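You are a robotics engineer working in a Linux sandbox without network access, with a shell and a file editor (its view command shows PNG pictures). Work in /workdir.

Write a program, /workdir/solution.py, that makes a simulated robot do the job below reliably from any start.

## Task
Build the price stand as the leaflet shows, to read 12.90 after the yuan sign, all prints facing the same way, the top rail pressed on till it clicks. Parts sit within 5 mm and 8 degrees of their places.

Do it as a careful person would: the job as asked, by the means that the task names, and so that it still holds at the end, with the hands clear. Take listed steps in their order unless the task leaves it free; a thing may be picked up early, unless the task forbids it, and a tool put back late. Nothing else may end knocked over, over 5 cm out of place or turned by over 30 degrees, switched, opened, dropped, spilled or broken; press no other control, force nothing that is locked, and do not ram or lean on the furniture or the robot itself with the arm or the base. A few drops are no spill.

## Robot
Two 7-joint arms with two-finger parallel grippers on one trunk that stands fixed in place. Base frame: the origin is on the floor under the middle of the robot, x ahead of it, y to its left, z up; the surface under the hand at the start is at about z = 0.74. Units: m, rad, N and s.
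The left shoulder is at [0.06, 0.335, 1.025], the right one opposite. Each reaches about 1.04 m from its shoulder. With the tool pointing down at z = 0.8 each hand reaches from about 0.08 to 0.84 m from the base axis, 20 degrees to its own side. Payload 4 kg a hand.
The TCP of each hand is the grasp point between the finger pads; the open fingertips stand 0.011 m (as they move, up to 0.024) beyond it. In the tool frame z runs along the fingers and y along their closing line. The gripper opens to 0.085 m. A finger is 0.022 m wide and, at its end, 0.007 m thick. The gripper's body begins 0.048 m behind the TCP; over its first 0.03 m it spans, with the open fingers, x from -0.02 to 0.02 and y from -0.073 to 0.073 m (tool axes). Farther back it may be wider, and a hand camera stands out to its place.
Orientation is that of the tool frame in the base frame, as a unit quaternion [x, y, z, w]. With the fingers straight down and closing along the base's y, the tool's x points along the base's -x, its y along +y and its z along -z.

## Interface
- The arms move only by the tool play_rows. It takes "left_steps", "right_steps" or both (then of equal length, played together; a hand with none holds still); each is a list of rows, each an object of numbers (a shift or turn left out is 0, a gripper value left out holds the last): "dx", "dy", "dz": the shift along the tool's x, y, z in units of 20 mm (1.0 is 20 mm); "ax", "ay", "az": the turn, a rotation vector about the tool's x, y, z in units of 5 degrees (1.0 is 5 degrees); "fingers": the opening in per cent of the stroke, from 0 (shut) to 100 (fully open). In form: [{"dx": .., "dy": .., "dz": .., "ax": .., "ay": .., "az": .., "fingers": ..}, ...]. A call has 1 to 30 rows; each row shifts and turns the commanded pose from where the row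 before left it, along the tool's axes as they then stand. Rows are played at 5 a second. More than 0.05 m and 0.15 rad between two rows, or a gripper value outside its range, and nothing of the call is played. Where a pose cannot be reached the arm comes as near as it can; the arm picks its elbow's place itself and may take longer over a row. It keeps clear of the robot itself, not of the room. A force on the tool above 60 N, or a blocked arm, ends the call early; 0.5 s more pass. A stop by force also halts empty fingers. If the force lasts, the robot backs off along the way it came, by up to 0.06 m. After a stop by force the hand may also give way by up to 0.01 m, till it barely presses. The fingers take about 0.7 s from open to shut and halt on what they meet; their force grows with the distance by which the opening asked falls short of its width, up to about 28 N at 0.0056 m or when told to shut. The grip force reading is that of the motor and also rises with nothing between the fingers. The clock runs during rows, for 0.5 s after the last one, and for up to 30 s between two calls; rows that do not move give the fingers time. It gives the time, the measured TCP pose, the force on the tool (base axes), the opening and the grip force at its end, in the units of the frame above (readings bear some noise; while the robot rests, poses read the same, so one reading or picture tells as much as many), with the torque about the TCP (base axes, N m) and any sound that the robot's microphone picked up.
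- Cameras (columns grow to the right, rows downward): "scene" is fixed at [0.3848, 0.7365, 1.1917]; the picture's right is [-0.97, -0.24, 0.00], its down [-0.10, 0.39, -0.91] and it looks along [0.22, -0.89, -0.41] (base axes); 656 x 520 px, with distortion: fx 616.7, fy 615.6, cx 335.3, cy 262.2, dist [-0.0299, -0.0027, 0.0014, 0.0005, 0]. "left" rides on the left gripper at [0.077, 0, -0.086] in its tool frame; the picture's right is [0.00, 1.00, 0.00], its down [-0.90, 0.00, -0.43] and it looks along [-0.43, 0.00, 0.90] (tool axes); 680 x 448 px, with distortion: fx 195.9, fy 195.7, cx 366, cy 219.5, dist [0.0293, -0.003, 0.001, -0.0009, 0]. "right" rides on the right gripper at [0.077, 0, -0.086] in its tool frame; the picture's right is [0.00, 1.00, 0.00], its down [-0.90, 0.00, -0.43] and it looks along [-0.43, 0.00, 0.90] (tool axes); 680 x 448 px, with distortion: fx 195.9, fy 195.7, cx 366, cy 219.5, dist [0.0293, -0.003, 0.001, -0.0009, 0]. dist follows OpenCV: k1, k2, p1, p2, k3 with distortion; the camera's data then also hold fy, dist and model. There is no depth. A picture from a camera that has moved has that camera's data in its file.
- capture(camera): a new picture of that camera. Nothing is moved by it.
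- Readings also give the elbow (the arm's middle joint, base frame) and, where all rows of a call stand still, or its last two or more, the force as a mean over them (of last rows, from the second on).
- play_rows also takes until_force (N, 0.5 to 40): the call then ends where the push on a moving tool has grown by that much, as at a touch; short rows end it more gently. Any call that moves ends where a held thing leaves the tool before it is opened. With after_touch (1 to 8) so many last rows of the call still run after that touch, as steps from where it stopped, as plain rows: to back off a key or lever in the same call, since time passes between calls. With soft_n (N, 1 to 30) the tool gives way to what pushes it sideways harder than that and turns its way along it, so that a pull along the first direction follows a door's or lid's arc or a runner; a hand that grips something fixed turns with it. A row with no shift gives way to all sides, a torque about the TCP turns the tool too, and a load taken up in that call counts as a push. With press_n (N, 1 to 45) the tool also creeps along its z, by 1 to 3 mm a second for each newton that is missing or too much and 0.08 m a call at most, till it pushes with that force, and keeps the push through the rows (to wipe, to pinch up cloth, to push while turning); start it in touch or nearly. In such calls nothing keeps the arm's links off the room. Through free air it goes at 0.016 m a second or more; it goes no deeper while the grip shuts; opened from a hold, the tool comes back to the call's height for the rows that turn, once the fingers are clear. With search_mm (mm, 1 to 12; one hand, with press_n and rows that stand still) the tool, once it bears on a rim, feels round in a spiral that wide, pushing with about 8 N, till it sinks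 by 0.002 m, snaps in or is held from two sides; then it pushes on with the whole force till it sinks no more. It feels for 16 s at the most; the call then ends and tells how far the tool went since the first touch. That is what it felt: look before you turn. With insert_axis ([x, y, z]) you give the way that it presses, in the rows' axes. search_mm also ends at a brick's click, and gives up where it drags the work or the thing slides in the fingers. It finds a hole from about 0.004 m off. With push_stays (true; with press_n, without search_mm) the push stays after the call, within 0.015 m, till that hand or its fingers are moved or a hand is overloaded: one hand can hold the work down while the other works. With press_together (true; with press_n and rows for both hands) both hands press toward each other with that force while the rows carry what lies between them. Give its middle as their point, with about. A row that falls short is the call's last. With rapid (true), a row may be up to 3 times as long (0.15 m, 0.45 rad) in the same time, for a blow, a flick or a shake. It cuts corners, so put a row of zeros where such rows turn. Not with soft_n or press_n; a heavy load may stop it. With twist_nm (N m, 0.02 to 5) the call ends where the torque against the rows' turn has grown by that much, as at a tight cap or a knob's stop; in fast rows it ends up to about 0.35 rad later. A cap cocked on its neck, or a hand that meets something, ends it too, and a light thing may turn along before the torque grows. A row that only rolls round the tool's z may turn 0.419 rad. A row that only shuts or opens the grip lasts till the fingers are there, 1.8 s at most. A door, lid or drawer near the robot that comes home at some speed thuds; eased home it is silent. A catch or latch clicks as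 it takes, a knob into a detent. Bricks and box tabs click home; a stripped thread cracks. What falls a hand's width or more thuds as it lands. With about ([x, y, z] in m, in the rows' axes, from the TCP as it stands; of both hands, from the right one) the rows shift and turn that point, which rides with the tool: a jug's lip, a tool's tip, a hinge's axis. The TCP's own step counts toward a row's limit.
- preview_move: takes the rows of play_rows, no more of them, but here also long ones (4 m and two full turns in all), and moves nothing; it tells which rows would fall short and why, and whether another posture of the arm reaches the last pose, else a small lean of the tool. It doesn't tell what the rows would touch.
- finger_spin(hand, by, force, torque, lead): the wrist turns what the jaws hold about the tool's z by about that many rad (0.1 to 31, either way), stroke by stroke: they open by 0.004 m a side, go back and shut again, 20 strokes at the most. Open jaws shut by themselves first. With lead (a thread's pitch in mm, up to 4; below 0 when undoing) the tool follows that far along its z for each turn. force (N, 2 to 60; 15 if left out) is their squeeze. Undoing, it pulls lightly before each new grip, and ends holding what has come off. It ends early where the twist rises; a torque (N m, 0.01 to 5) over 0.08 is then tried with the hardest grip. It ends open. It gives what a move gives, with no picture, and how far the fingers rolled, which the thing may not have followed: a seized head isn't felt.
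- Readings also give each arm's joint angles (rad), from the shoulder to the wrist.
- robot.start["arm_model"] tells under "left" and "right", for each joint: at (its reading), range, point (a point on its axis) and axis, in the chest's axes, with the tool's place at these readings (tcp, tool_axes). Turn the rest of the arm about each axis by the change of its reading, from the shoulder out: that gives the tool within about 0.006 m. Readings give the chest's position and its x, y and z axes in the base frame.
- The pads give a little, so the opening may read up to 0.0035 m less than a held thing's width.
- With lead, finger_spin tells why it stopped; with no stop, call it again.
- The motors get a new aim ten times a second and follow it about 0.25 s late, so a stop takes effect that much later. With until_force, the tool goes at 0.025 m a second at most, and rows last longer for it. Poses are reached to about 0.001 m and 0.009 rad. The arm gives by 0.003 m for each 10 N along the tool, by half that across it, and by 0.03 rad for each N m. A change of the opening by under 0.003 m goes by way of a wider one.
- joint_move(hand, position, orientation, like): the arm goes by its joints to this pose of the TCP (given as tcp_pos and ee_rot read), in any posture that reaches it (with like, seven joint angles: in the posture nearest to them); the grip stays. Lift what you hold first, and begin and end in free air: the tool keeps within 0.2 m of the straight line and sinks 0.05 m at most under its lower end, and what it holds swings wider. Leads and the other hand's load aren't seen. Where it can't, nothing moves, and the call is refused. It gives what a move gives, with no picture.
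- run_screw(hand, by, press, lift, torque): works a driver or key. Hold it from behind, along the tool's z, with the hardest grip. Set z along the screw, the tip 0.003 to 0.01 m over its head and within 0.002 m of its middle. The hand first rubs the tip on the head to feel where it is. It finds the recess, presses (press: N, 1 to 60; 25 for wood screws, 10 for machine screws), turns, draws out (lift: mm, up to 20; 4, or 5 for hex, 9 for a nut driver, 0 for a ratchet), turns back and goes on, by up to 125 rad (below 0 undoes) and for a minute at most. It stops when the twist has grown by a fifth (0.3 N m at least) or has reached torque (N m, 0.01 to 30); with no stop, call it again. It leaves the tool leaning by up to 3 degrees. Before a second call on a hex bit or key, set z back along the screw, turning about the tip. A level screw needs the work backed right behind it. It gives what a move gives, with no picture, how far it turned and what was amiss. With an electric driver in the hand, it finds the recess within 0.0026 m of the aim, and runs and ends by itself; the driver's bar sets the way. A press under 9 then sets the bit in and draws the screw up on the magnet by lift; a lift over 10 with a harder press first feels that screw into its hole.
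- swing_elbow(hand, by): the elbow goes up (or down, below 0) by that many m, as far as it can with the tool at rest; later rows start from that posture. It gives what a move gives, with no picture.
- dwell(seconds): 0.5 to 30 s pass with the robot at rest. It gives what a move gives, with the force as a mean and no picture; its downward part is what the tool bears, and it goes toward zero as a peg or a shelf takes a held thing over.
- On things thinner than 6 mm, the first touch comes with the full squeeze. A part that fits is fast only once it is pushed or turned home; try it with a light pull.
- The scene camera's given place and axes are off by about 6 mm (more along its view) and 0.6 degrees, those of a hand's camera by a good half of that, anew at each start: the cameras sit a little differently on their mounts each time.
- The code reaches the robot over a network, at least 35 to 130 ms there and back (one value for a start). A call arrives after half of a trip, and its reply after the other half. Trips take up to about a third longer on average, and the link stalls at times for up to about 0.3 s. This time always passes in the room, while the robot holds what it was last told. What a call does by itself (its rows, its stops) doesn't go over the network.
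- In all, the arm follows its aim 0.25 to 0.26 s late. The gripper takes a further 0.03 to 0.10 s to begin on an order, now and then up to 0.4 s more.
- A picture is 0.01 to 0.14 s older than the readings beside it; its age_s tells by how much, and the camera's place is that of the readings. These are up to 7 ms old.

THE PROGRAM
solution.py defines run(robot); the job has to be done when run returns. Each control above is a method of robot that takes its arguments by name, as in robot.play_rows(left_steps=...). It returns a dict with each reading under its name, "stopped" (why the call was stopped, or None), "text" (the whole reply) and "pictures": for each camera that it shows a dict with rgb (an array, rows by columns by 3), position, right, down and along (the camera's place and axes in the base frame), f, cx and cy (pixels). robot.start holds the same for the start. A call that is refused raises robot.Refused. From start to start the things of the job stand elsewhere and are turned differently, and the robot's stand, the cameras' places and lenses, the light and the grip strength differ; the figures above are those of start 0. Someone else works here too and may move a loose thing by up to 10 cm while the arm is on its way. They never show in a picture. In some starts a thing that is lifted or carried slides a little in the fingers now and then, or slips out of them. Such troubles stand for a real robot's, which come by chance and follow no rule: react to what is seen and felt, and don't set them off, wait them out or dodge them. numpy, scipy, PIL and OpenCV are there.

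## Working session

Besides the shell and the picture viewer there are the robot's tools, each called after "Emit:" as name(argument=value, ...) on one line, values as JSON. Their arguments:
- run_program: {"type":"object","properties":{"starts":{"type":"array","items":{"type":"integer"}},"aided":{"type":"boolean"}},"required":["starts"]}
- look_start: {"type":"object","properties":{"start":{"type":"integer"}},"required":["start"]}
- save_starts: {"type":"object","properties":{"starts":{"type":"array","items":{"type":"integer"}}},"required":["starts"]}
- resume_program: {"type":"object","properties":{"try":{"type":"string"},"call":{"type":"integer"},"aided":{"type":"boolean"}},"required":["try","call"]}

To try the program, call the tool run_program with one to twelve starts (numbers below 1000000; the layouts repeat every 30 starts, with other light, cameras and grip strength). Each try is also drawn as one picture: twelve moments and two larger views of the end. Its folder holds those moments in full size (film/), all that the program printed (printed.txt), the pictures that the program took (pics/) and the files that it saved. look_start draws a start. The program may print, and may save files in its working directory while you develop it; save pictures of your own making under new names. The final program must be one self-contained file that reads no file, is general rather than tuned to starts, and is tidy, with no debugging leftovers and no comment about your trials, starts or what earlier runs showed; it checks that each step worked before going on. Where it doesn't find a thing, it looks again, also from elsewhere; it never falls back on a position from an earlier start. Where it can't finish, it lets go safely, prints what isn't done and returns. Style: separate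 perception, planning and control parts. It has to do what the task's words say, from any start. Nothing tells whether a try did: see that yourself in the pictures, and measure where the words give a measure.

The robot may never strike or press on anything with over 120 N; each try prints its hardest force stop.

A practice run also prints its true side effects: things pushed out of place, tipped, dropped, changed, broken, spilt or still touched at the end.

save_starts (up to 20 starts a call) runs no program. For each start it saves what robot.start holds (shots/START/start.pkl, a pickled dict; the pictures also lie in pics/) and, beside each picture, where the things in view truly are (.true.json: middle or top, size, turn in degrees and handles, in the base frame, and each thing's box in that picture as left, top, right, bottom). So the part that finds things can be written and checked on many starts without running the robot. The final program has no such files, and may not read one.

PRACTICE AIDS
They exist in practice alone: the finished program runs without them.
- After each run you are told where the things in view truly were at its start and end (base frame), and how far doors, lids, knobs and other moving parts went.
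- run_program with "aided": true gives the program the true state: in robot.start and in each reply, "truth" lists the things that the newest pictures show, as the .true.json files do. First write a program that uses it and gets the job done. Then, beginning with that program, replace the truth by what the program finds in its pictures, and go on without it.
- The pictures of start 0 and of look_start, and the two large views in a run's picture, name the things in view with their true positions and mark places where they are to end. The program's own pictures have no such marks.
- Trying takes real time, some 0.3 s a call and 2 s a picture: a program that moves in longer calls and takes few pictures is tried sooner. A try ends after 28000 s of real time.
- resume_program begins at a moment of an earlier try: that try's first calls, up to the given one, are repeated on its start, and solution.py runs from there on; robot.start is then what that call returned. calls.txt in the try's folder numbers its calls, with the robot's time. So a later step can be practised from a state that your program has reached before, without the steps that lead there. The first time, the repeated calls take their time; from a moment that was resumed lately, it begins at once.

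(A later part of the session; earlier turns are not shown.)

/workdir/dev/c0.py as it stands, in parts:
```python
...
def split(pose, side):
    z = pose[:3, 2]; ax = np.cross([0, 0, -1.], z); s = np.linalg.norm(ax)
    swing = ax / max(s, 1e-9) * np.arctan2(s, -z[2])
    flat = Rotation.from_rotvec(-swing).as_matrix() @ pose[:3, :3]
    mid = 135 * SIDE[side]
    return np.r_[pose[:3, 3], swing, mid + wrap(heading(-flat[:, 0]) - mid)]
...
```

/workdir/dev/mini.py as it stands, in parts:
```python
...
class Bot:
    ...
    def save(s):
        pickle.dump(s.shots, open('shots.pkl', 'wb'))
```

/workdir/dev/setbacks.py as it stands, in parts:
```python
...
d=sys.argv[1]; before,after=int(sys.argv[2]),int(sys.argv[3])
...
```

Emit:
run_program(starts=[539,540,541,542,543,544,545,546,547,548,549,550])

```text
start 539: the program ran to its end; ended at 475 s after 342 calls; force stops 0; side effects: none; picture: runs/047_start539/film.png
truly, at the start (base frame, m): price stand foot middle [0.692, 0.011, 0.766], turned -33.0 degrees; square pole middle [0.555, 0.17, 0.788], turned -90.0 degrees; figure cassette middle [0.74, 0.26, 0.796], turned -90.0 degrees; yuan sign tile middle [0.55, -0.26, 0.777], turned -90.0 degrees; figure one tile middle [0.7, -0.14, 0.777], turned -90.0 degrees; figure two tile middle [0.625, -0.2, 0.777], turned -90.0 degrees; figure nine tile middle [0.55, -0.14, 0.777], turned -90.0 degrees; figure nought tile middle [0.625, -0.14, 0.777], turned -90.0 degrees; sale star middle [0.701, -0.245, 0.784], turned -90.0 degrees; name plate middle [0.555, 0.29, 0.764], turned -90.0 degrees; top rail middle [0.397, 0.108, 0.752], turned -120.0 degrees; figure five tile middle [0.55, -0.2, 0.777], turned -90.0 degrees; figure seven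 tile middle [0.625, -0.26, 0.777], turned -90.0 degrees; cup price ticket middle [0.645, 0.46, 0.767], turned -180.0 degrees; shelf divider middle [0.665, 0.505, 0.791], turned 0.0 degrees; shelf divider middle [0.665, 0.55, 0.791], turned 0.0 degrees
truly, at the end (base frame, m): price stand foot middle [0.447, 0.013, 0.766], turned -33.0 degrees; square pole middle [0.453, 0.023, 0.8], turned -123.0 degrees; figure cassette middle [0.453, 0.023, 0.864], turned -33.0 degrees; yuan sign tile middle [0.386, 0.067, 0.882], turned -32.0 degrees; figure one tile middle [0.42, 0.045, 0.882], turned -32.0 degrees; figure two tile middle [0.453, 0.024, 0.882], turned -32.0 degrees; figure nine tile middle [0.487, 0.002, 0.882], turned -33.0 degrees; figure nought tile middle [0.521, -0.02, 0.882], turned -33.0 degrees; sale star middle [0.453, 0.023, 0.956], turned -33.0 degrees; name plate middle [0.423, -0.022, 0.776], turned -33.0 degrees; top rail middle [0.453, 0.023, 0.918], turned -33.0 degrees; figure five tile middle [0.55, -0.2, 0.777], turned -90.0 degrees; figure seven tile middle [0.625, -0.26, 0.777], turned -90.0 degrees; cup price ticket middle [0.645, 0.46, 0.767], turned -180.0 degrees; shelf divider middle [0.665, 0.505, 0.791], turned 0.0 degrees; shelf divider middle [0.665, 0.55, 0.791], turned 0.0 degrees
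The price stand is built.

start 540: the program ran to its end; ended at 472 s after 363 calls; force stops 0; side effects: none; picture: runs/047_start540/film.png
truly, at the start (base frame, m): price stand foot middle [0.728, -0.066, 0.766], turned -85.0 degrees; square pole middle [0.555, 0.07, 0.788], turned -90.0 degrees; figure cassette middle [0.74, 0.16, 0.796], turned -90.0 degrees; yuan sign tile middle [0.55, -0.36, 0.777], turned -90.0 degrees; figure one tile middle [0.7, -0.24, 0.777], turned -90.0 degrees; figure two tile middle [0.625, -0.3, 0.777], turned -90.0 degrees; figure nine tile middle [0.55, -0.24, 0.777], turned -90.0 degrees; figure nought tile middle [0.625, -0.24, 0.777], turned -90.0 degrees; sale star middle [0.701, -0.345, 0.784], turned -90.0 degrees; name plate middle [0.555, 0.19, 0.764], turned -90.0 degrees; top rail middle [0.66, 0.201, 0.758], turned 69.0 degrees; figure five tile middle [0.55, -0.3, 0.777], turned -90.0 degrees; figure seven tile middle [0.625, -0.36, 0.777], turned -90.0 degrees; cup price ticket middle [0.645, 0.36, 0.767], turned -180.0 degrees
truly, at the end (base frame, m): price stand foot middle [0.443, -0.086, 0.766], turned -85.0 degrees; square pole middle [0.455, -0.085, 0.8], turned -85.0 degrees; figure cassette middle [0.455, -0.085, 0.864], turned -85.0 degrees; yuan sign tile middle [0.447, -0.006, 0.882], turned -85.0 degrees; figure one tile middle [0.451, -0.045, 0.882], turned -85.0 degrees; figure two tile middle [0.455, -0.086, 0.882], turned -85.0 degrees; figure nine tile middle [0.459, -0.125, 0.882], turned -85.0 degrees; figure nought tile middle [0.462, -0.165, 0.882], turned -85.0 degrees; sale star middle [0.457, -0.085, 0.956], turned -85.0 degrees; name plate middle [0.4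, -0.091, 0.776], turned -85.0 degrees; top rail middle [0.455, -0.085, 0.918], turned 95.0 degrees; figure five tile middle [0.55, -0.3, 0.777], turned -90.0 degrees; figure seven tile middle [0.625, -0.36, 0.777], turned -90.0 degrees; green paper cup middle [0.555, 0.527, 0.765], turned -105.0 degrees; cup price ticket middle [0.645, 0.36, 0.767], turned -180.0 degrees; shelf divider middle [0.665, 0.405, 0.791], turned 0.0 degrees
The price stand is built.

start 541: the program ran to its end; ended at 517 s after 374 calls; force stops 0; side effects: none; picture: runs/047_start541/film.png
truly, at the start (base frame, m): price stand foot middle [0.625, 0.008, 0.766], turned -11.0 degrees; square pole middle [0.555, 0.17, 0.788], turned -90.0 degrees; figure cassette middle [0.74, 0.26, 0.796], turned -90.0 degrees; yuan sign tile middle [0.55, -0.26, 0.777], turned -90.0 degrees; figure one tile middle [0.7, -0.14, 0.777], turned -90.0 degrees; figure two tile middle [0.625, -0.2, 0.777], turned -90.0 degrees; figure nine tile middle [0.55, -0.14, 0.777], turned -90.0 degrees; figure nought tile middle [0.625, -0.14, 0.777], turned -90.0 degrees; sale star middle [0.701, -0.245, 0.784], turned -90.0 degrees; name plate middle [0.555, 0.29, 0.764], turned -90.0 degrees; top rail middle [0.633, 0.303, 0.758], turned -73.0 degrees; figure five tile middle [0.55, -0.2, 0.777], turned -90.0 degrees; figure seven tile middle [0.625, -0.26, 0.777], turned -90.0 degrees; cup price ticket middle [0.645, 0.46, 0.767], turned -180.0 degrees; shelf divider middle [0.665, 0.505, 0.791], turned 0.0 degrees; shelf divider middle [0.665, 0.55, 0.791], turned 0.0 degrees
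truly, at the end (base frame, m): price stand foot middle [0.451, 0.013, 0.766], turned -10.0 degrees; figure cassette middle [0.454, 0.025, 0.864], turned -10.0 degrees; sale star middle [0.454, 0.027, 0.956], turned -10.0 degrees; name plate middle [0.444, -0.029, 0.776], turned -10.0 degrees; top rail middle [0.454, 0.025, 0.918], turned 170.0 degrees; figure five tile middle [0.55, -0.2, 0.777], turned -90.0 degrees; figure seven tile middle [0.625, -0.26, 0.777], turned -90.0 degrees; cup price ticket middle [0.645, 0.46, 0.767], turned -180.0 degrees; shelf divider middle [0.665, 0.505, 0.791], turned 0.0 degrees; shelf divider middle [0.665, 0.55, 0.791], turned 0.0 degrees
The price stand is built.

start 542: the program ran to its end; ended at 493 s after 356 calls; force stops 0; side effects: none; picture: runs/047_start542/film.png
truly, at the start (base frame, m): price stand foot middle [0.494, -0.031, 0.766], turned 86.0 degrees; square pole middle [0.605, 0.17, 0.788], turned -90.0 degrees; figure cassette middle [0.79, 0.26, 0.796], turned -90.0 degrees; yuan sign tile middle [0.6, -0.26, 0.777], turned -90.0 degrees; figure one tile middle [0.75, -0.14, 0.777], turned -90.0 degrees; figure two tile middle [0.675, -0.2, 0.777], turned -90.0 degrees; figure nine tile middle [0.6, -0.14, 0.777], turned -90.0 degrees; figure nought tile middle [0.675, -0.14, 0.777], turned -90.0 degrees; sale star middle [0.751, -0.245, 0.784], turned -90.0 degrees; name plate middle [0.605, 0.29, 0.764], turned -90.0 degrees; top rail middle [0.581, 0.099, 0.752], turned -175.0 degrees; figure five tile middle [0.6, -0.2, 0.777], turned -90.0 degrees; figure seven tile middle [0.675, -0.26, 0.777], turned -90.0 degrees; cup price ticket middle [0.695, 0.46, 0.767],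 turned -180.0 degrees; shelf divider middle [0.715, 0.505, 0.791], turned 0.0 degrees; shelf divider middle [0.715, 0.55, 0.791], turned 0.0 degrees
truly, at the end (base frame, m): price stand foot middle [0.482, 0.01, 0.766], turned 85.0 degrees; square pole middle [0.47, 0.011, 0.8], turned -95.0 degrees; figure cassette middle [0.47, 0.011, 0.864], turned 85.0 degrees; yuan sign tile middle [0.464, -0.069, 0.882], turned 85.0 degrees; figure one tile middle [0.467, -0.029, 0.882], turned 85.0 degrees; figure two tile middle [0.471, 0.011, 0.882], turned 85.0 degrees; figure nine tile middle [0.474, 0.051, 0.882], turned 85.0 degrees; figure nought tile middle [0.478, 0.091, 0.882], turned 86.0 degrees; sale star middle [0.468, 0.011, 0.956], turned 85.0 degrees; name plate middle [0.525, 0.007, 0.776], turned 86.0 degrees; top rail middle [0.47, 0.011, 0.918], turned 85.0 degrees; figure five tile middle [0.6, -0.2, 0.777], turned -90.0 degrees; figure seven tile middle [0.675, -0.26, 0.777], turned -90.0 degrees
The price stand is built.

start 543: the program ran to its end; ended at 472 s after 351 calls; force stops 0; side effects: none; picture: runs/047_start543/film.png
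truly, at the start (base frame, m): price stand foot middle [0.68, -0.032, 0.766], turned -108.0 degrees; square pole middle [0.555, 0.12, 0.788], turned -90.0 degrees; figure cassette middle [0.74, 0.21, 0.796], turned -90.0 degrees; yuan sign tile middle [0.55, -0.31, 0.777], turned -90.0 degrees; figure one tile middle [0.7, -0.19, 0.777], turned -90.0 degrees; figure two tile middle [0.625, -0.25, 0.777], turned -90.0 degrees; figure nine tile middle [0.55, -0.19, 0.777], turned -90.0 degrees; figure nought tile middle [0.625, -0.19, 0.777], turned -90.0 degrees; sale star middle [0.701, -0.295, 0.784], turned -90.0 degrees; name plate middle [0.555, 0.24, 0.764], turned -90.0 degrees; top rail middle [0.443, -0.05, 0.752], turned 90.0 degrees; figure five tile middle [0.55, -0.25, 0.777], turned -90.0 degrees; figure seven tile middle [0.625, -0.31, 0.777], turned -90.0 degrees; cup price ticket middle [0.645, 0.41, 0.767], turned -180.0 degrees; shelf divider middle [0.665, 0.455, 0.791], turned 0.0 degrees; shelf divider middle [0.665, 0.5, 0.791], turned 0.0 degrees
truly, at the end (base frame, m): price stand foot middle [0.444, -0.023, 0.766], turned -109.0 degrees; square pole middle [0.456, -0.027, 0.8], turned -109.0 degrees; figure cassette middle [0.456, -0.027, 0.864], turned -109.0 degrees; yuan sign tile middle [0.481, 0.049, 0.882], turned -109.0 degrees; figure one tile middle [0.469, 0.011, 0.882], turned -109.0 degrees; figure two tile middle [0.456, -0.027, 0.882], turned -109.0 degrees; figure nine tile middle [0.443, -0.065, 0.882], turned -109.0 degrees; figure nought tile middle [0.43, -0.102, 0.882], turned -109.0 degrees; sale star middle [0.457, -0.028, 0.956], turned -109.0 degrees; name plate middle [0.404, -0.01, 0.776], turned -109.0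 degrees; top rail middle [0.456, -0.027, 0.918], turned -109.0 degrees; figure five tile middle [0.55, -0.25, 0.777], turned -90.0 degrees; figure seven tile middle [0.625, -0.31, 0.777], turned -90.0 degrees; cup price ticket middle [0.645, 0.41, 0.767], turned -180.0 degrees; green paper cup middle [0.555, 0.577, 0.765], turned -105.0 degrees; shelf divider middle [0.665, 0.455, 0.791], turned 0.0 degrees
The price stand is built.

start 544: the program ran to its end; ended at 462 s after 357 calls; force stops 0; side effects: none; picture: runs/047_start544/film.png
truly, at the start (base frame, m): price stand foot middle [0.623, 0.017, 0.766], turned -86.0 degrees; square pole middle [0.555, 0.17, 0.788], turned -90.0 degrees; figure cassette middle [0.74, 0.26, 0.796], turned -90.0 degrees; yuan sign tile middle [0.55, -0.26, 0.777], turned -90.0 degrees; figure one tile middle [0.7, -0.14, 0.777], turned -90.0 degrees; figure two tile middle [0.625, -0.2, 0.777], turned -90.0 degrees; figure nine tile middle [0.55, -0.14, 0.777], turned -90.0 degrees; figure nought tile middle [0.625, -0.14, 0.777], turned -90.0 degrees; sale star middle [0.701, -0.245, 0.784], turned -90.0 degrees; name plate middle [0.555, 0.29, 0.764], turned -90.0 degrees; top rail middle [0.446, 0.035, 0.752], turned -104.0 degrees; figure five tile middle [0.55, -0.2, 0.777], turned -90.0 degrees; figure seven tile middle [0.625, -0.26, 0.777], turned -90.0 degrees; cup price ticket middle [0.645, 0.46, 0.767], turned -180.0 degrees; price stand leaflet middle [0.899, 0.093, 0.873], turned -95.0 degrees; shelf divider middle [0.665, 0.505, 0.791], turned 0.0 degrees
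truly, at the end (base frame, m): price stand foot middle [0.442, 0.02, 0.766], turned -86.0 degrees; square pole middle [0.453, 0.021, 0.8], turned -86.0 degrees; figure cassette middle [0.454, 0.021, 0.864], turned -86.0 degrees; yuan sign tile middle [0.448, 0.1, 0.882], turned -86.0 degrees; figure one tile middle [0.451, 0.06, 0.882], turned -86.0 degrees; figure two tile middle [0.454, 0.02, 0.882], turned -86.0 degrees; figure nine tile middle [0.457, -0.018, 0.882], turned -86.0 degrees; figure nought tile middle [0.459, -0.059, 0.882], turned -86.0 degrees; sale star middle [0.456, 0.021, 0.956], turned -86.0 degrees; name plate middle [0.399, 0.018, 0.776], turned -86.0 degrees; top rail middle [0.454, 0.021, 0.918], turned -86.0 degrees; figure five tile middle [0.55, -0.2, 0.777], turned -90.0 degrees; figure seven tile middle [0.625, -0.26, 0.777], turned -90.0 degrees; cup price ticket middle [0.645, 0.46, 0.767], turned -180.0 degrees; shelf divider middle [0.665, 0.505, 0.791], turned 0.0 degrees; green paper cup middle [0.555, 0.627, 0.765], turned -105.0 degrees
The price stand is built.

start 545: the program ran to its end; ended at 485 s after 367 calls; force stops 0; side effects: none; picture: runs/047_start545/film.png
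truly, at the start (base frame, m): price stand foot middle [0.576, -0.038, 0.766], turned 97.0 degrees; square pole middle [0.555, 0.12, 0.788], turned -90.0 degrees; figure cassette middle [0.74, 0.21, 0.796], turned -90.0 degrees; yuan sign tile middle [0.55, -0.31, 0.777], turned -90.0 degrees; figure one tile middle [0.7, -0.19, 0.777], turned -90.0 degrees; figure two tile middle [0.625, -0.25, 0.777], turned -90.0 degrees; figure nine tile middle [0.55, -0.19, 0.777], turned -90.0 degrees; figure nought tile middle [0.625, -0.19, 0.777], turned -90.0 degrees; sale star middle [0.701, -0.295, 0.784], turned -90.0 degrees; name plate middle [0.555, 0.24, 0.764], turned -90.0 degrees; top rail middle [0.637, 0.209, 0.758], turned -94.0 degrees; figure five tile middle [0.55, -0.25, 0.777], turned -90.0 degrees; figure seven tile middle [0.625, -0.31, 0.777], turned -90.0 degrees; cup price ticket middle [0.645, 0.41, 0.767], turned -180.0 degrees; shelf divider middle [0.665, 0.455, 0.791], turned 0.0 degrees; shelf divider middle [0.665, 0.5, 0.791], turned 0.0 degrees
truly, at the end (base frame, m): price stand foot middle [0.464, -0.031, 0.766], turned 95.0 degrees; square pole middle [0.452, -0.032, 0.8], turned -85.0 degrees; figure cassette middle [0.452, -0.032, 0.864], turned 95.0 degrees; yuan sign tile middle [0.46, -0.112, 0.882], turned 95.0 degrees; figure one tile middle [0.456, -0.072, 0.882], turned 95.0 degrees; figure two tile middle [0.453, -0.031, 0.882], turned 95.0 degrees; figure nine tile middle [0.449, 0.008, 0.882], turned 95.0 degrees; figure nought tile middle [0.446, 0.048, 0.882], turned 95.0 degrees; sale star middle [0.454, -0.032, 0.956], turned 95.0 degrees; name plate middle [0.507, -0.027, 0.776], turned 95.0 degrees; top rail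 middle [0.452, -0.032, 0.918], turned -85.0 degrees; figure five tile middle [0.55, -0.25, 0.777], turned -90.0 degrees; figure seven tile middle [0.625, -0.31, 0.777], turned -90.0 degrees; green paper cup middle [0.555, 0.577, 0.765], turned -105.0 degrees; shelf divider middle [0.665, 0.455, 0.791], turned 0.0 degrees; shelf divider middle [0.665, 0.5, 0.791], turned 0.0 degrees
The price stand is built.

start 546: the program ran to its end; ended at 456 s after 344 calls; force stops 0; side effects: none; picture: runs/047_start546/film.png
truly, at the start (base frame, m): price stand foot middle [0.499, -0.036, 0.766], turned 75.0 degrees; square pole middle [0.605, 0.12, 0.788], turned -90.0 degrees; figure cassette middle [0.79, 0.21, 0.796], turned -90.0 degrees; yuan sign tile middle [0.6, -0.31, 0.777], turned -90.0 degrees; figure one tile middle [0.75, -0.19, 0.777], turned -90.0 degrees; figure two tile middle [0.675, -0.25, 0.777], turned -90.0 degrees; figure nine tile middle [0.6, -0.19, 0.777], turned -90.0 degrees; figure nought tile middle [0.675, -0.19, 0.777], turned -90.0 degrees; sale star middle [0.751, -0.295, 0.784], turned -90.0 degrees; name plate middle [0.605, 0.24, 0.764], turned -90.0 degrees; top rail middle [0.507, 0.303, 0.752], turned -83.0 degrees; figure five tile middle [0.6, -0.25, 0.777], turned -90.0 degrees; figure seven tile middle [0.675, -0.31, 0.777], turned -90.0 degrees; cup price ticket middle [0.695, 0.41, 0.767], turned -180.0 degrees; shelf divider middle [0.715, 0.455, 0.791], turned 0.0 degrees; shelf divider middle [0.715, 0.5, 0.791], turned 0.0 degrees
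truly, at the end (base frame, m): price stand foot middle [0.499, -0.036, 0.766], turned 75.0 degrees; square pole middle [0.488, -0.033, 0.8], turned -105.0 degrees; figure cassette middle [0.488, -0.033, 0.864], turned 75.0 degrees; yuan sign tile middle [0.468, -0.11, 0.882], turned 75.0 degrees; figure one tile middle [0.478, -0.072, 0.882], turned 75.0 degrees; figure two tile middle [0.488, -0.033, 0.882], turned 75.0 degrees; figure nine tile middle [0.498, 0.005, 0.882], turned 75.0 degrees; figure nought tile middle [0.509, 0.044, 0.882], turned 75.0 degrees; sale star middle [0.488, -0.033, 0.956], turned 76.0 degrees; name plate middle [0.54, -0.048, 0.776], turned 75.0 degrees; top rail middle [0.488, -0.033, 0.918], turned -105.0 degrees; figure five tile middle [0.6, -0.25, 0.777], turned -90.0 degrees; figure seven tile middle [0.675, -0.31, 0.777], turned -90.0 degrees; green paper cup middle [0.605, 0.577, 0.765], turned -105.0 degrees; cup price ticket middle [0.695, 0.41, 0.767], turned -180.0 degrees; shelf divider middle [0.715, 0.455, 0.791], turned 0.0 degrees
The price stand is built.

start 547: the program ran to its end; ended at 485 s after 380 calls; force stops 0; side effects: none; picture: runs/047_start547/film.png
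truly, at the start (base frame, m): price stand foot middle [0.621, -0.014, 0.766], turned 155.0 degrees; square pole middle [0.605, 0.17, 0.788], turned -90.0 degrees; figure cassette middle [0.79, 0.26, 0.796], turned -90.0 degrees; yuan sign tile middle [0.6, -0.26, 0.777], turned -90.0 degrees; figure one tile middle [0.75, -0.14, 0.777], turned -90.0 degrees; figure two tile middle [0.675, -0.2, 0.777], turned -90.0 degrees; figure nine tile middle [0.6, -0.14, 0.777], turned -90.0 degrees; figure nought tile middle [0.675, -0.14, 0.777], turned -90.0 degrees; sale star middle [0.751, -0.245, 0.784], turned -90.0 degrees; name plate middle [0.605, 0.29, 0.764], turned -90.0 degrees; top rail middle [0.664, 0.29, 0.758], turned -86.0 degrees; figure five tile middle [0.6, -0.2, 0.777], turned -90.0 degrees; figure seven tile middle [0.675, -0.26, 0.777], turned -90.0 degrees
truly, at the end (base frame, m): price stand foot middle [0.485, 0.029, 0.766], turned 153.0 degrees; square pole middle [0.479, 0.018, 0.8], turned -117.0 degrees; figure cassette middle [0.479, 0.018, 0.864], turned 152.0 degrees; yuan sign tile middle [0.55, -0.019, 0.882], turned 152.0 degrees; figure one tile middle [0.514, 0.0, 0.882], turned 152.0 degrees; figure two tile middle [0.479, 0.018, 0.882], turned 153.0 degrees; figure nine tile middle [0.444, 0.036, 0.882], turned 152.0 degrees; figure nought tile middle [0.408, 0.055, 0.882], turned 152.0 degrees; sale star middle [0.479, 0.016, 0.956], turned 152.0 degrees; name plate middle [0.504, 0.067, 0.776], turned 153.0 degrees; top rail middle [0.479, 0.018, 0.918], turned 152.0 degrees; figure five tile middle [0.6, -0.2, 0.777], turned -90.0 degrees; figure seven tile middle [0.675, -0.26, 0.777], turned -90.0 degrees; cup price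 ticket middle [0.695, 0.46, 0.767], turned -180.0 degrees; shelf divider middle [0.715, 0.505, 0.791], turned 0.0 degrees; shelf divider middle [0.715, 0.55, 0.791], turned 0.0 degrees
The price stand is built.

start 548: the program ran to its end; ended at 575 s after 409 calls; force stops 0; side effects: none; picture: runs/047_start548/film.png
truly, at the start (base frame, m): price stand foot middle [0.525, 0.021, 0.766], turned -74.0 degrees; square pole middle [0.605, 0.17, 0.788], turned -90.0 degrees; figure cassette middle [0.79, 0.26, 0.796], turned -90.0 degrees; yuan sign tile middle [0.6, -0.26, 0.777], turned -90.0 degrees; figure one tile middle [0.75, -0.14, 0.777], turned -90.0 degrees; figure two tile middle [0.675, -0.2, 0.777], turned -90.0 degrees; figure nine tile middle [0.6, -0.14, 0.777], turned -90.0 degrees; figure nought tile middle [0.675, -0.14, 0.777], turned -90.0 degrees; sale star middle [0.751, -0.245, 0.784], turned -90.0 degrees; name plate middle [0.605, 0.29, 0.764], turned -90.0 degrees; top rail middle [0.503, 0.34, 0.752], turned 82.0 degrees; figure five tile middle [0.6, -0.2, 0.777], turned -90.0 degrees; cup price ticket middle [0.695, 0.46, 0.767], turned -180.0 degrees; figure seven tile middle [0.675, -0.26, 0.777], turned -90.0 degrees; shelf divider middle [0.715, 0.505, 0.791], turned 0.0 degrees; shelf divider middle [0.715, 0.55, 0.791], turned 0.0 degrees
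truly, at the end (base frame, m): price stand foot middle [0.464, 0.017, 0.766], turned -73.0 degrees; square pole middle [0.476, 0.021, 0.8], turned -73.0 degrees; figure cassette middle [0.476, 0.021, 0.864], turned -73.0 degrees; yuan sign tile middle [0.453, 0.097, 0.882], turned -73.0 degrees; figure one tile middle [0.465, 0.06, 0.882], turned -73.0 degrees; figure two tile middle [0.476, 0.022, 0.882], turned -73.0 degrees; figure nine tile middle [0.488, -0.017, 0.882], turned -73.0 degrees; figure nought tile middle [0.499, -0.055, 0.882], turned -73.0 degrees; sale star middle [0.476, 0.021, 0.956], turned -74.0 degrees; name plate middle [0.423, 0.005, 0.776], turned -73.0 degrees; top rail middle [0.476, 0.021, 0.918], turned 107.0 degrees; figure five tile middle [0.6, -0.2, 0.777], turned -90.0 degrees; figure seven tile middle [0.675, -0.26, 0.777], turned -90.0 degrees; cup price ticket middle [0.695, 0.46, 0.767], turned -180.0 degrees; green paper cup middle [0.605, 0.627, 0.765], turned -105.0 degrees; shelf divider middle [0.715, 0.505, 0.791], turned 0.0 degrees
The price stand is built.

start 549: the program ran to its end; ended at 402 s after 319 calls; force stops 0; side effects: none; picture: runs/047_start549/film.png
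truly, at the start (base frame, m): price stand foot middle [0.421, 0.019, 0.766], turned 144.0 degrees; square pole middle [0.555, 0.17, 0.788], turned -90.0 degrees; figure cassette middle [0.74, 0.26, 0.796], turned -90.0 degrees; yuan sign tile middle [0.55, -0.26, 0.777], turned -90.0 degrees; figure one tile middle [0.7, -0.14, 0.777], turned -90.0 degrees; figure two tile middle [0.625, -0.2, 0.777], turned -90.0 degrees; figure nine tile middle [0.55, -0.14, 0.777], turned -90.0 degrees; figure nought tile middle [0.625, -0.14, 0.777], turned -90.0 degrees; sale star middle [0.701, -0.245, 0.784], turned -90.0 degrees; name plate middle [0.555, 0.29, 0.764], turned -90.0 degrees; top rail middle [0.649, 0.084, 0.756], turned 91.0 degrees; figure five tile middle [0.55, -0.2, 0.777], turned -90.0 degrees; figure seven tile middle [0.625, -0.26, 0.777], turned -90.0 degrees
truly, at the end (base frame, m): price stand foot middle [0.421, 0.019, 0.766], turned 144.0 degrees; square pole middle [0.414, 0.009, 0.8], turned -126.0 degrees; figure cassette middle [0.414, 0.009, 0.864], turned 143.0 degrees; yuan sign tile middle [0.477, -0.039, 0.882], turned 143.0 degrees; figure one tile middle [0.445, -0.014, 0.882], turned 143.0 degrees; figure two tile middle [0.414, 0.009, 0.882], turned 143.0 degrees; figure nine tile middle [0.382, 0.034, 0.882], turned 143.0 degrees; figure nought tile middle [0.35, 0.058, 0.882], turned 143.0 degrees; sale star middle [0.414, 0.009, 0.956], turned 142.0 degrees; name plate middle [0.446, 0.053, 0.776], turned 144.0 degrees; top rail middle [0.414, 0.009, 0.918], turned 143.0 degrees; figure five tile middle [0.55, -0.2, 0.777], turned -90.0 degrees; figure seven tile middle [0.625, -0.26, 0.777], turned -90.0 degrees; cup price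 ticket middle [0.645, 0.46, 0.767], turned -180.0 degrees; shelf divider middle [0.665, 0.505, 0.791], turned 0.0 degrees; shelf divider middle [0.665, 0.55, 0.791], turned 0.0 degrees
The price stand is built.

start 550: the program ran to its end; ended at 464 s after 357 calls; force stops 0; side effects: none; picture: runs/047_start550/film.png
truly, at the start (base frame, m): price stand foot middle [0.543, -0.027, 0.766], turned -176.0 degrees; square pole middle [0.555, 0.17, 0.788], turned -90.0 degrees; figure cassette middle [0.74, 0.26, 0.796], turned -90.0 degrees; yuan sign tile middle [0.55, -0.26, 0.777], turned -90.0 degrees; figure one tile middle [0.7, -0.14, 0.777], turned -90.0 degrees; figure two tile middle [0.625, -0.2, 0.777], turned -90.0 degrees; figure nine tile middle [0.55, -0.14, 0.777], turned -90.0 degrees; figure nought tile middle [0.625, -0.14, 0.777], turned -90.0 degrees; sale star middle [0.701, -0.245, 0.784], turned -90.0 degrees; name plate middle [0.555, 0.29, 0.764], turned -90.0 degrees; top rail middle [0.729, 0.038, 0.752], turned -54.0 degrees; figure five tile middle [0.55, -0.2, 0.777], turned -90.0 degrees; figure seven tile middle [0.625, -0.26, 0.777], turned -90.0 degrees; cup price ticket middle [0.645, 0.46, 0.767], turned -180.0 degrees; shelf divider middle [0.665, 0.505, 0.791], turned 0.0 degrees
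truly, at the end (base frame, m): price stand foot middle [0.45, 0.024, 0.766], turned -177.0 degrees; square pole middle [0.451, 0.012, 0.8], turned -87.0 degrees; figure cassette middle [0.451, 0.012, 0.864], turned -177.0 degrees; yuan sign tile middle [0.531, 0.016, 0.882], turned -177.0 degrees; figure one tile middle [0.491, 0.014, 0.882], turned -177.0 degrees; figure two tile middle [0.451, 0.012, 0.882], turned -177.0 degrees; figure nine tile middle [0.411, 0.01, 0.882], turned -177.0 degrees; figure nought tile middle [0.371, 0.008, 0.882], turned -177.0 degrees; sale star middle [0.451, 0.012, 0.956], turned -178.0 degrees; name plate middle [0.448, 0.067, 0.776], turned -176.0 degrees; top rail middle [0.451, 0.012, 0.918], turned 3.0 degrees; figure five tile middle [0.55, -0.2, 0.777], turned -90.0 degrees; figure seven tile middle [0.625, -0.26, 0.777], turned -90.0 degrees; cup price ticket middle [0.645, 0.46, 0.767], turned -180.0 degrees; shelf divider middle [0.665, 0.505, 0.791], turned 0.0 degrees; green paper cup middle [0.555, 0.627, 0.765], turned -105.0 degrees
The price stand is built.
```

```bash
cd /workdir && md5sum solution.py && ls runs/047_start541/pics | tail -8 && ls runs/047_start541 && for d in runs/047_start*; do [ -d $d ] && echo "$d $(grep -c dwell $d/calls.txt) $(wc -l < $d/calls.txt) | $(tail -3 $d/printed.txt | tr '\n' ' ')"; done
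```

```text
c57dec9db9135274a998cf6f4a33f74f  solution.py
408_left.json
408_left.png
412_left.json
412_left.png
414_left.json
414_left.png
416_left.json
416_left.png
calls.txt
film
film.png
pics
printed.txt
solution.py
runs/047_start539 0 342 | The price stand is built. 
runs/047_start540 0 363 | The price stand is built. 
runs/047_start541 1 374 | The price stand is built. 
runs/047_start542 0 356 | The price stand is built. 
runs/047_start543 0 351 | The price stand is built. 
runs/047_start544 0 357 | The price stand is built. 
runs/047_start545 1 367 | The price stand is built. 
runs/047_start546 0 344 | The price stand is built. 
runs/047_start547 0 380 | The price stand is built. 
runs/047_start548 1 409 | The price stand is built. 
runs/047_start549 0 319 | The price stand is built. 
runs/047_start550 1 357 | The price stand is built. 
```

```bash
cd /workdir && cat dev/setbacks.py
```

```text
import sys,glob
from PIL import Image, ImageDraw
d=sys.argv[1]; before,after=int(sys.argv[2]),int(sys.argv[3])
L=[l.split() for l in open(d+'/calls.txt')]
pics=[f for f in sorted(glob.glob(d+'/pics/*.png')) if '/000_' not in f]
caps=[i for i,l in enumerate(L) if l[3]=='capture']
print(len(pics),len(caps))
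dw=[i for i,l in enumerate(L) if l[3]=='dwell']
w,h=408,269
W=Image.new('RGB',(w*(before+after),h*len(dw)))
for r,i in enumerate(dw):
    k=sum(c<i for c in caps)
    for j,q in enumerate(range(k-before,k+after)):
        im=Image.open(pics[q]).resize((w,h)); ImageDraw.Draw(im).text((4,4),'%s t=%s %s'%(pics[q].split('/')[-1],L[caps[q]][1],'before' if q<k else 'after'),fill='cyan')
        W.paste(im,(w*j,h*r))
    print(r,[' '.join(l[1:2]+l[3:]) for l in L[i-7:i+1]])
W.save(sys.argv[4])
```

```bash
cd /workdir && python3 -c "
from PIL import Image
import glob
fs=sorted(glob.glob('runs/047_start541/pics/*.png'))[-3:]
W=Image.new('RGB',(1360,896))
for i,f in enumerate(fs): W.paste(Image.open(f),((i%2)*680,(i//2)*448))
W.save('v/e541.png')
"; for s in 541 545 548 550; do python3 dev/setbacks.py runs/047_start$s 2 3 v/s$s.png; done; python3 -c "
from PIL import Image
ims=[Image.open('v/s%d.png'%s) for s in (541,545,548,550)]
W=Image.new('RGB',(ims[0].width,sum(i.height for i in ims)))
y=0
for i in ims: W.paste(i,(0,y)); y+=i.height
W.save('v/s047.png')"
```

```text
107 107
0 ['79.8 play_rows', '81.5 play_rows', '81.7 capture', '83.9 play_rows', '84.0 capture', '87.6 play_rows', '87.8 capture', '89.8 dwell']
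108 108
0 ['37.4 capture', '40.8 play_rows', '41.7 play_rows', '41.8 capture', '54.7 play_rows', '57.6 play_rows', '57.7 capture', '59.5 dwell']
111 111
0 ['180.3 play_rows', '181.3 play_rows', '183.1 play_rows', '184.3 play_rows', '185.7 play_rows', '186.6 play_rows', '189.4 play_rows', '190.9 dwell']
104 104
0 ['339.1 capture', '339.2 capture', '342.8 play_rows', '346.2 play_rows', '349.6 play_rows', '351.0 play_rows', '351.0 capture', '352.7 dwell']
```

View /workdir/v/e541.png

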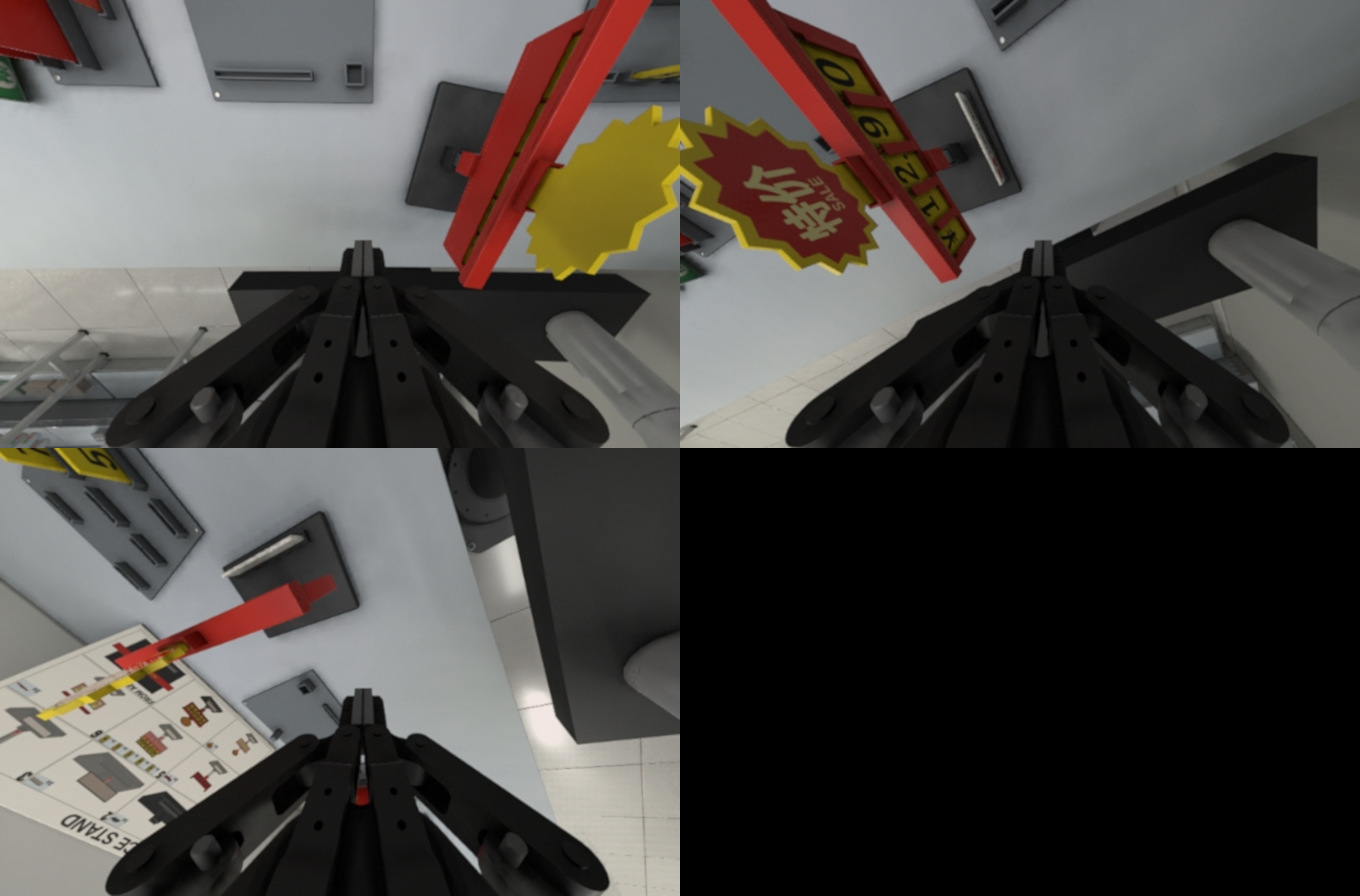

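View /workdir/v/s047.png

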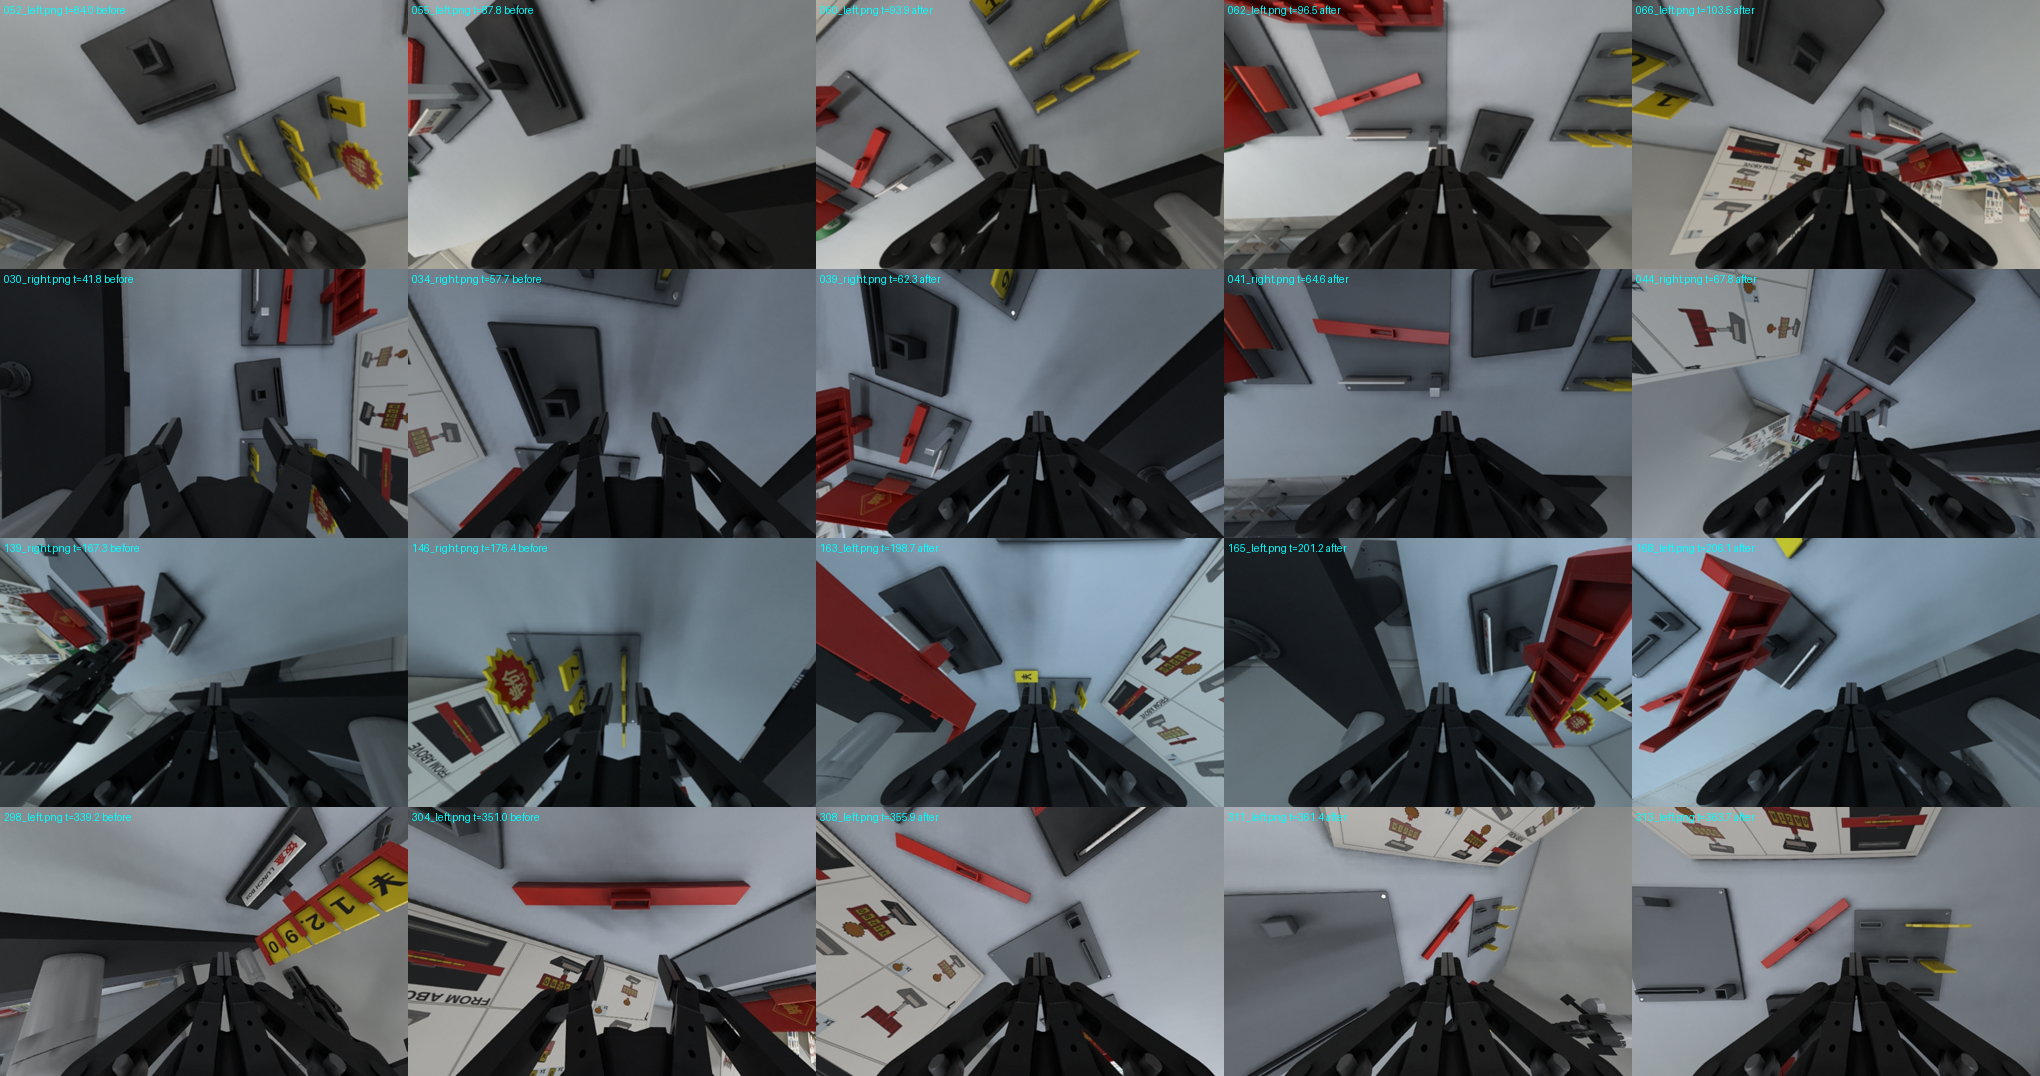

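```bash
cd /workdir && python3 -c "
from PIL import Image, ImageDraw
import glob
rows=[(541,20,62),(545,14,41)]
w,h=408,269
sel=[]
for s,a,b in rows:
    fs=[f for f in sorted(glob.glob('runs/047_start%d/pics/*.png'%s)) if a<=int(f.split('/')[-1][:3])<=b]
    sel.append(fs[-10:])
W=Image.new('RGB',(w*5,h*4))
for r,fs in enumerate(sel):
    for j,f in enumerate(fs):
        im=Image.open(f).resize((w,h)); ImageDraw.Draw(im).text((4,4),f[9:],fill='cyan')
        W.paste(im,(w*(j%5),h*(2*r+j//5)))
W.save('v/f047.png')"; sed -n 25,60p runs/047_start541/calls.txt; echo; sed -n 18,40p runs/047_start545/calls.txt; grep -n "dwell" solution.py
```

```text
25 44.0 s capture
26 55.8 s play_rows
27 60.0 s play_rows
28 62.2 s play_rows
29 62.3 s capture
30 63.6 s play_rows
31 64.6 s play_rows
32 66.7 s play_rows
33 67.9 s play_rows
34 74.5 s play_rows
35 76.8 s play_rows
36 78.4 s play_rows
37 79.8 s play_rows
38 81.5 s play_rows
39 81.7 s capture
40 83.9 s play_rows
41 84.0 s capture
42 87.6 s play_rows
43 87.8 s capture
44 89.8 s dwell
45 91.2 s play_rows
46 93.8 s play_rows
47 93.9 s capture
48 96.4 s play_rows
49 96.5 s capture
50 100.0 s play_rows
51 103.4 s play_rows
52 103.5 s capture
53 106.1 s play_rows
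54 106.3 s capture
55 108.4 s play_rows
56 108.6 s capture
57 112.1 s play_rows
58 113.5 s play_rows
59 113.7 s capture
60 117.4 s play_rows

18 30.8 s capture
19 34.0 s play_rows
20 34.1 s capture
21 37.3 s play_rows
22 37.4 s capture
23 40.8 s play_rows
24 41.7 s play_rows
25 41.8 s capture
26 54.7 s play_rows
27 57.6 s play_rows
28 57.7 s capture
29 59.5 s dwell
30 60.5 s play_rows
31 62.2 s play_rows
32 62.3 s capture
33 64.6 s play_rows
34 64.6 s capture
35 67.7 s play_rows
36 67.8 s capture
37 70.5 s play_rows
38 70.6 s capture
39 72.8 s play_rows
40 72.9 s capture
2595:            self.rig.call("dwell", seconds=1)
```

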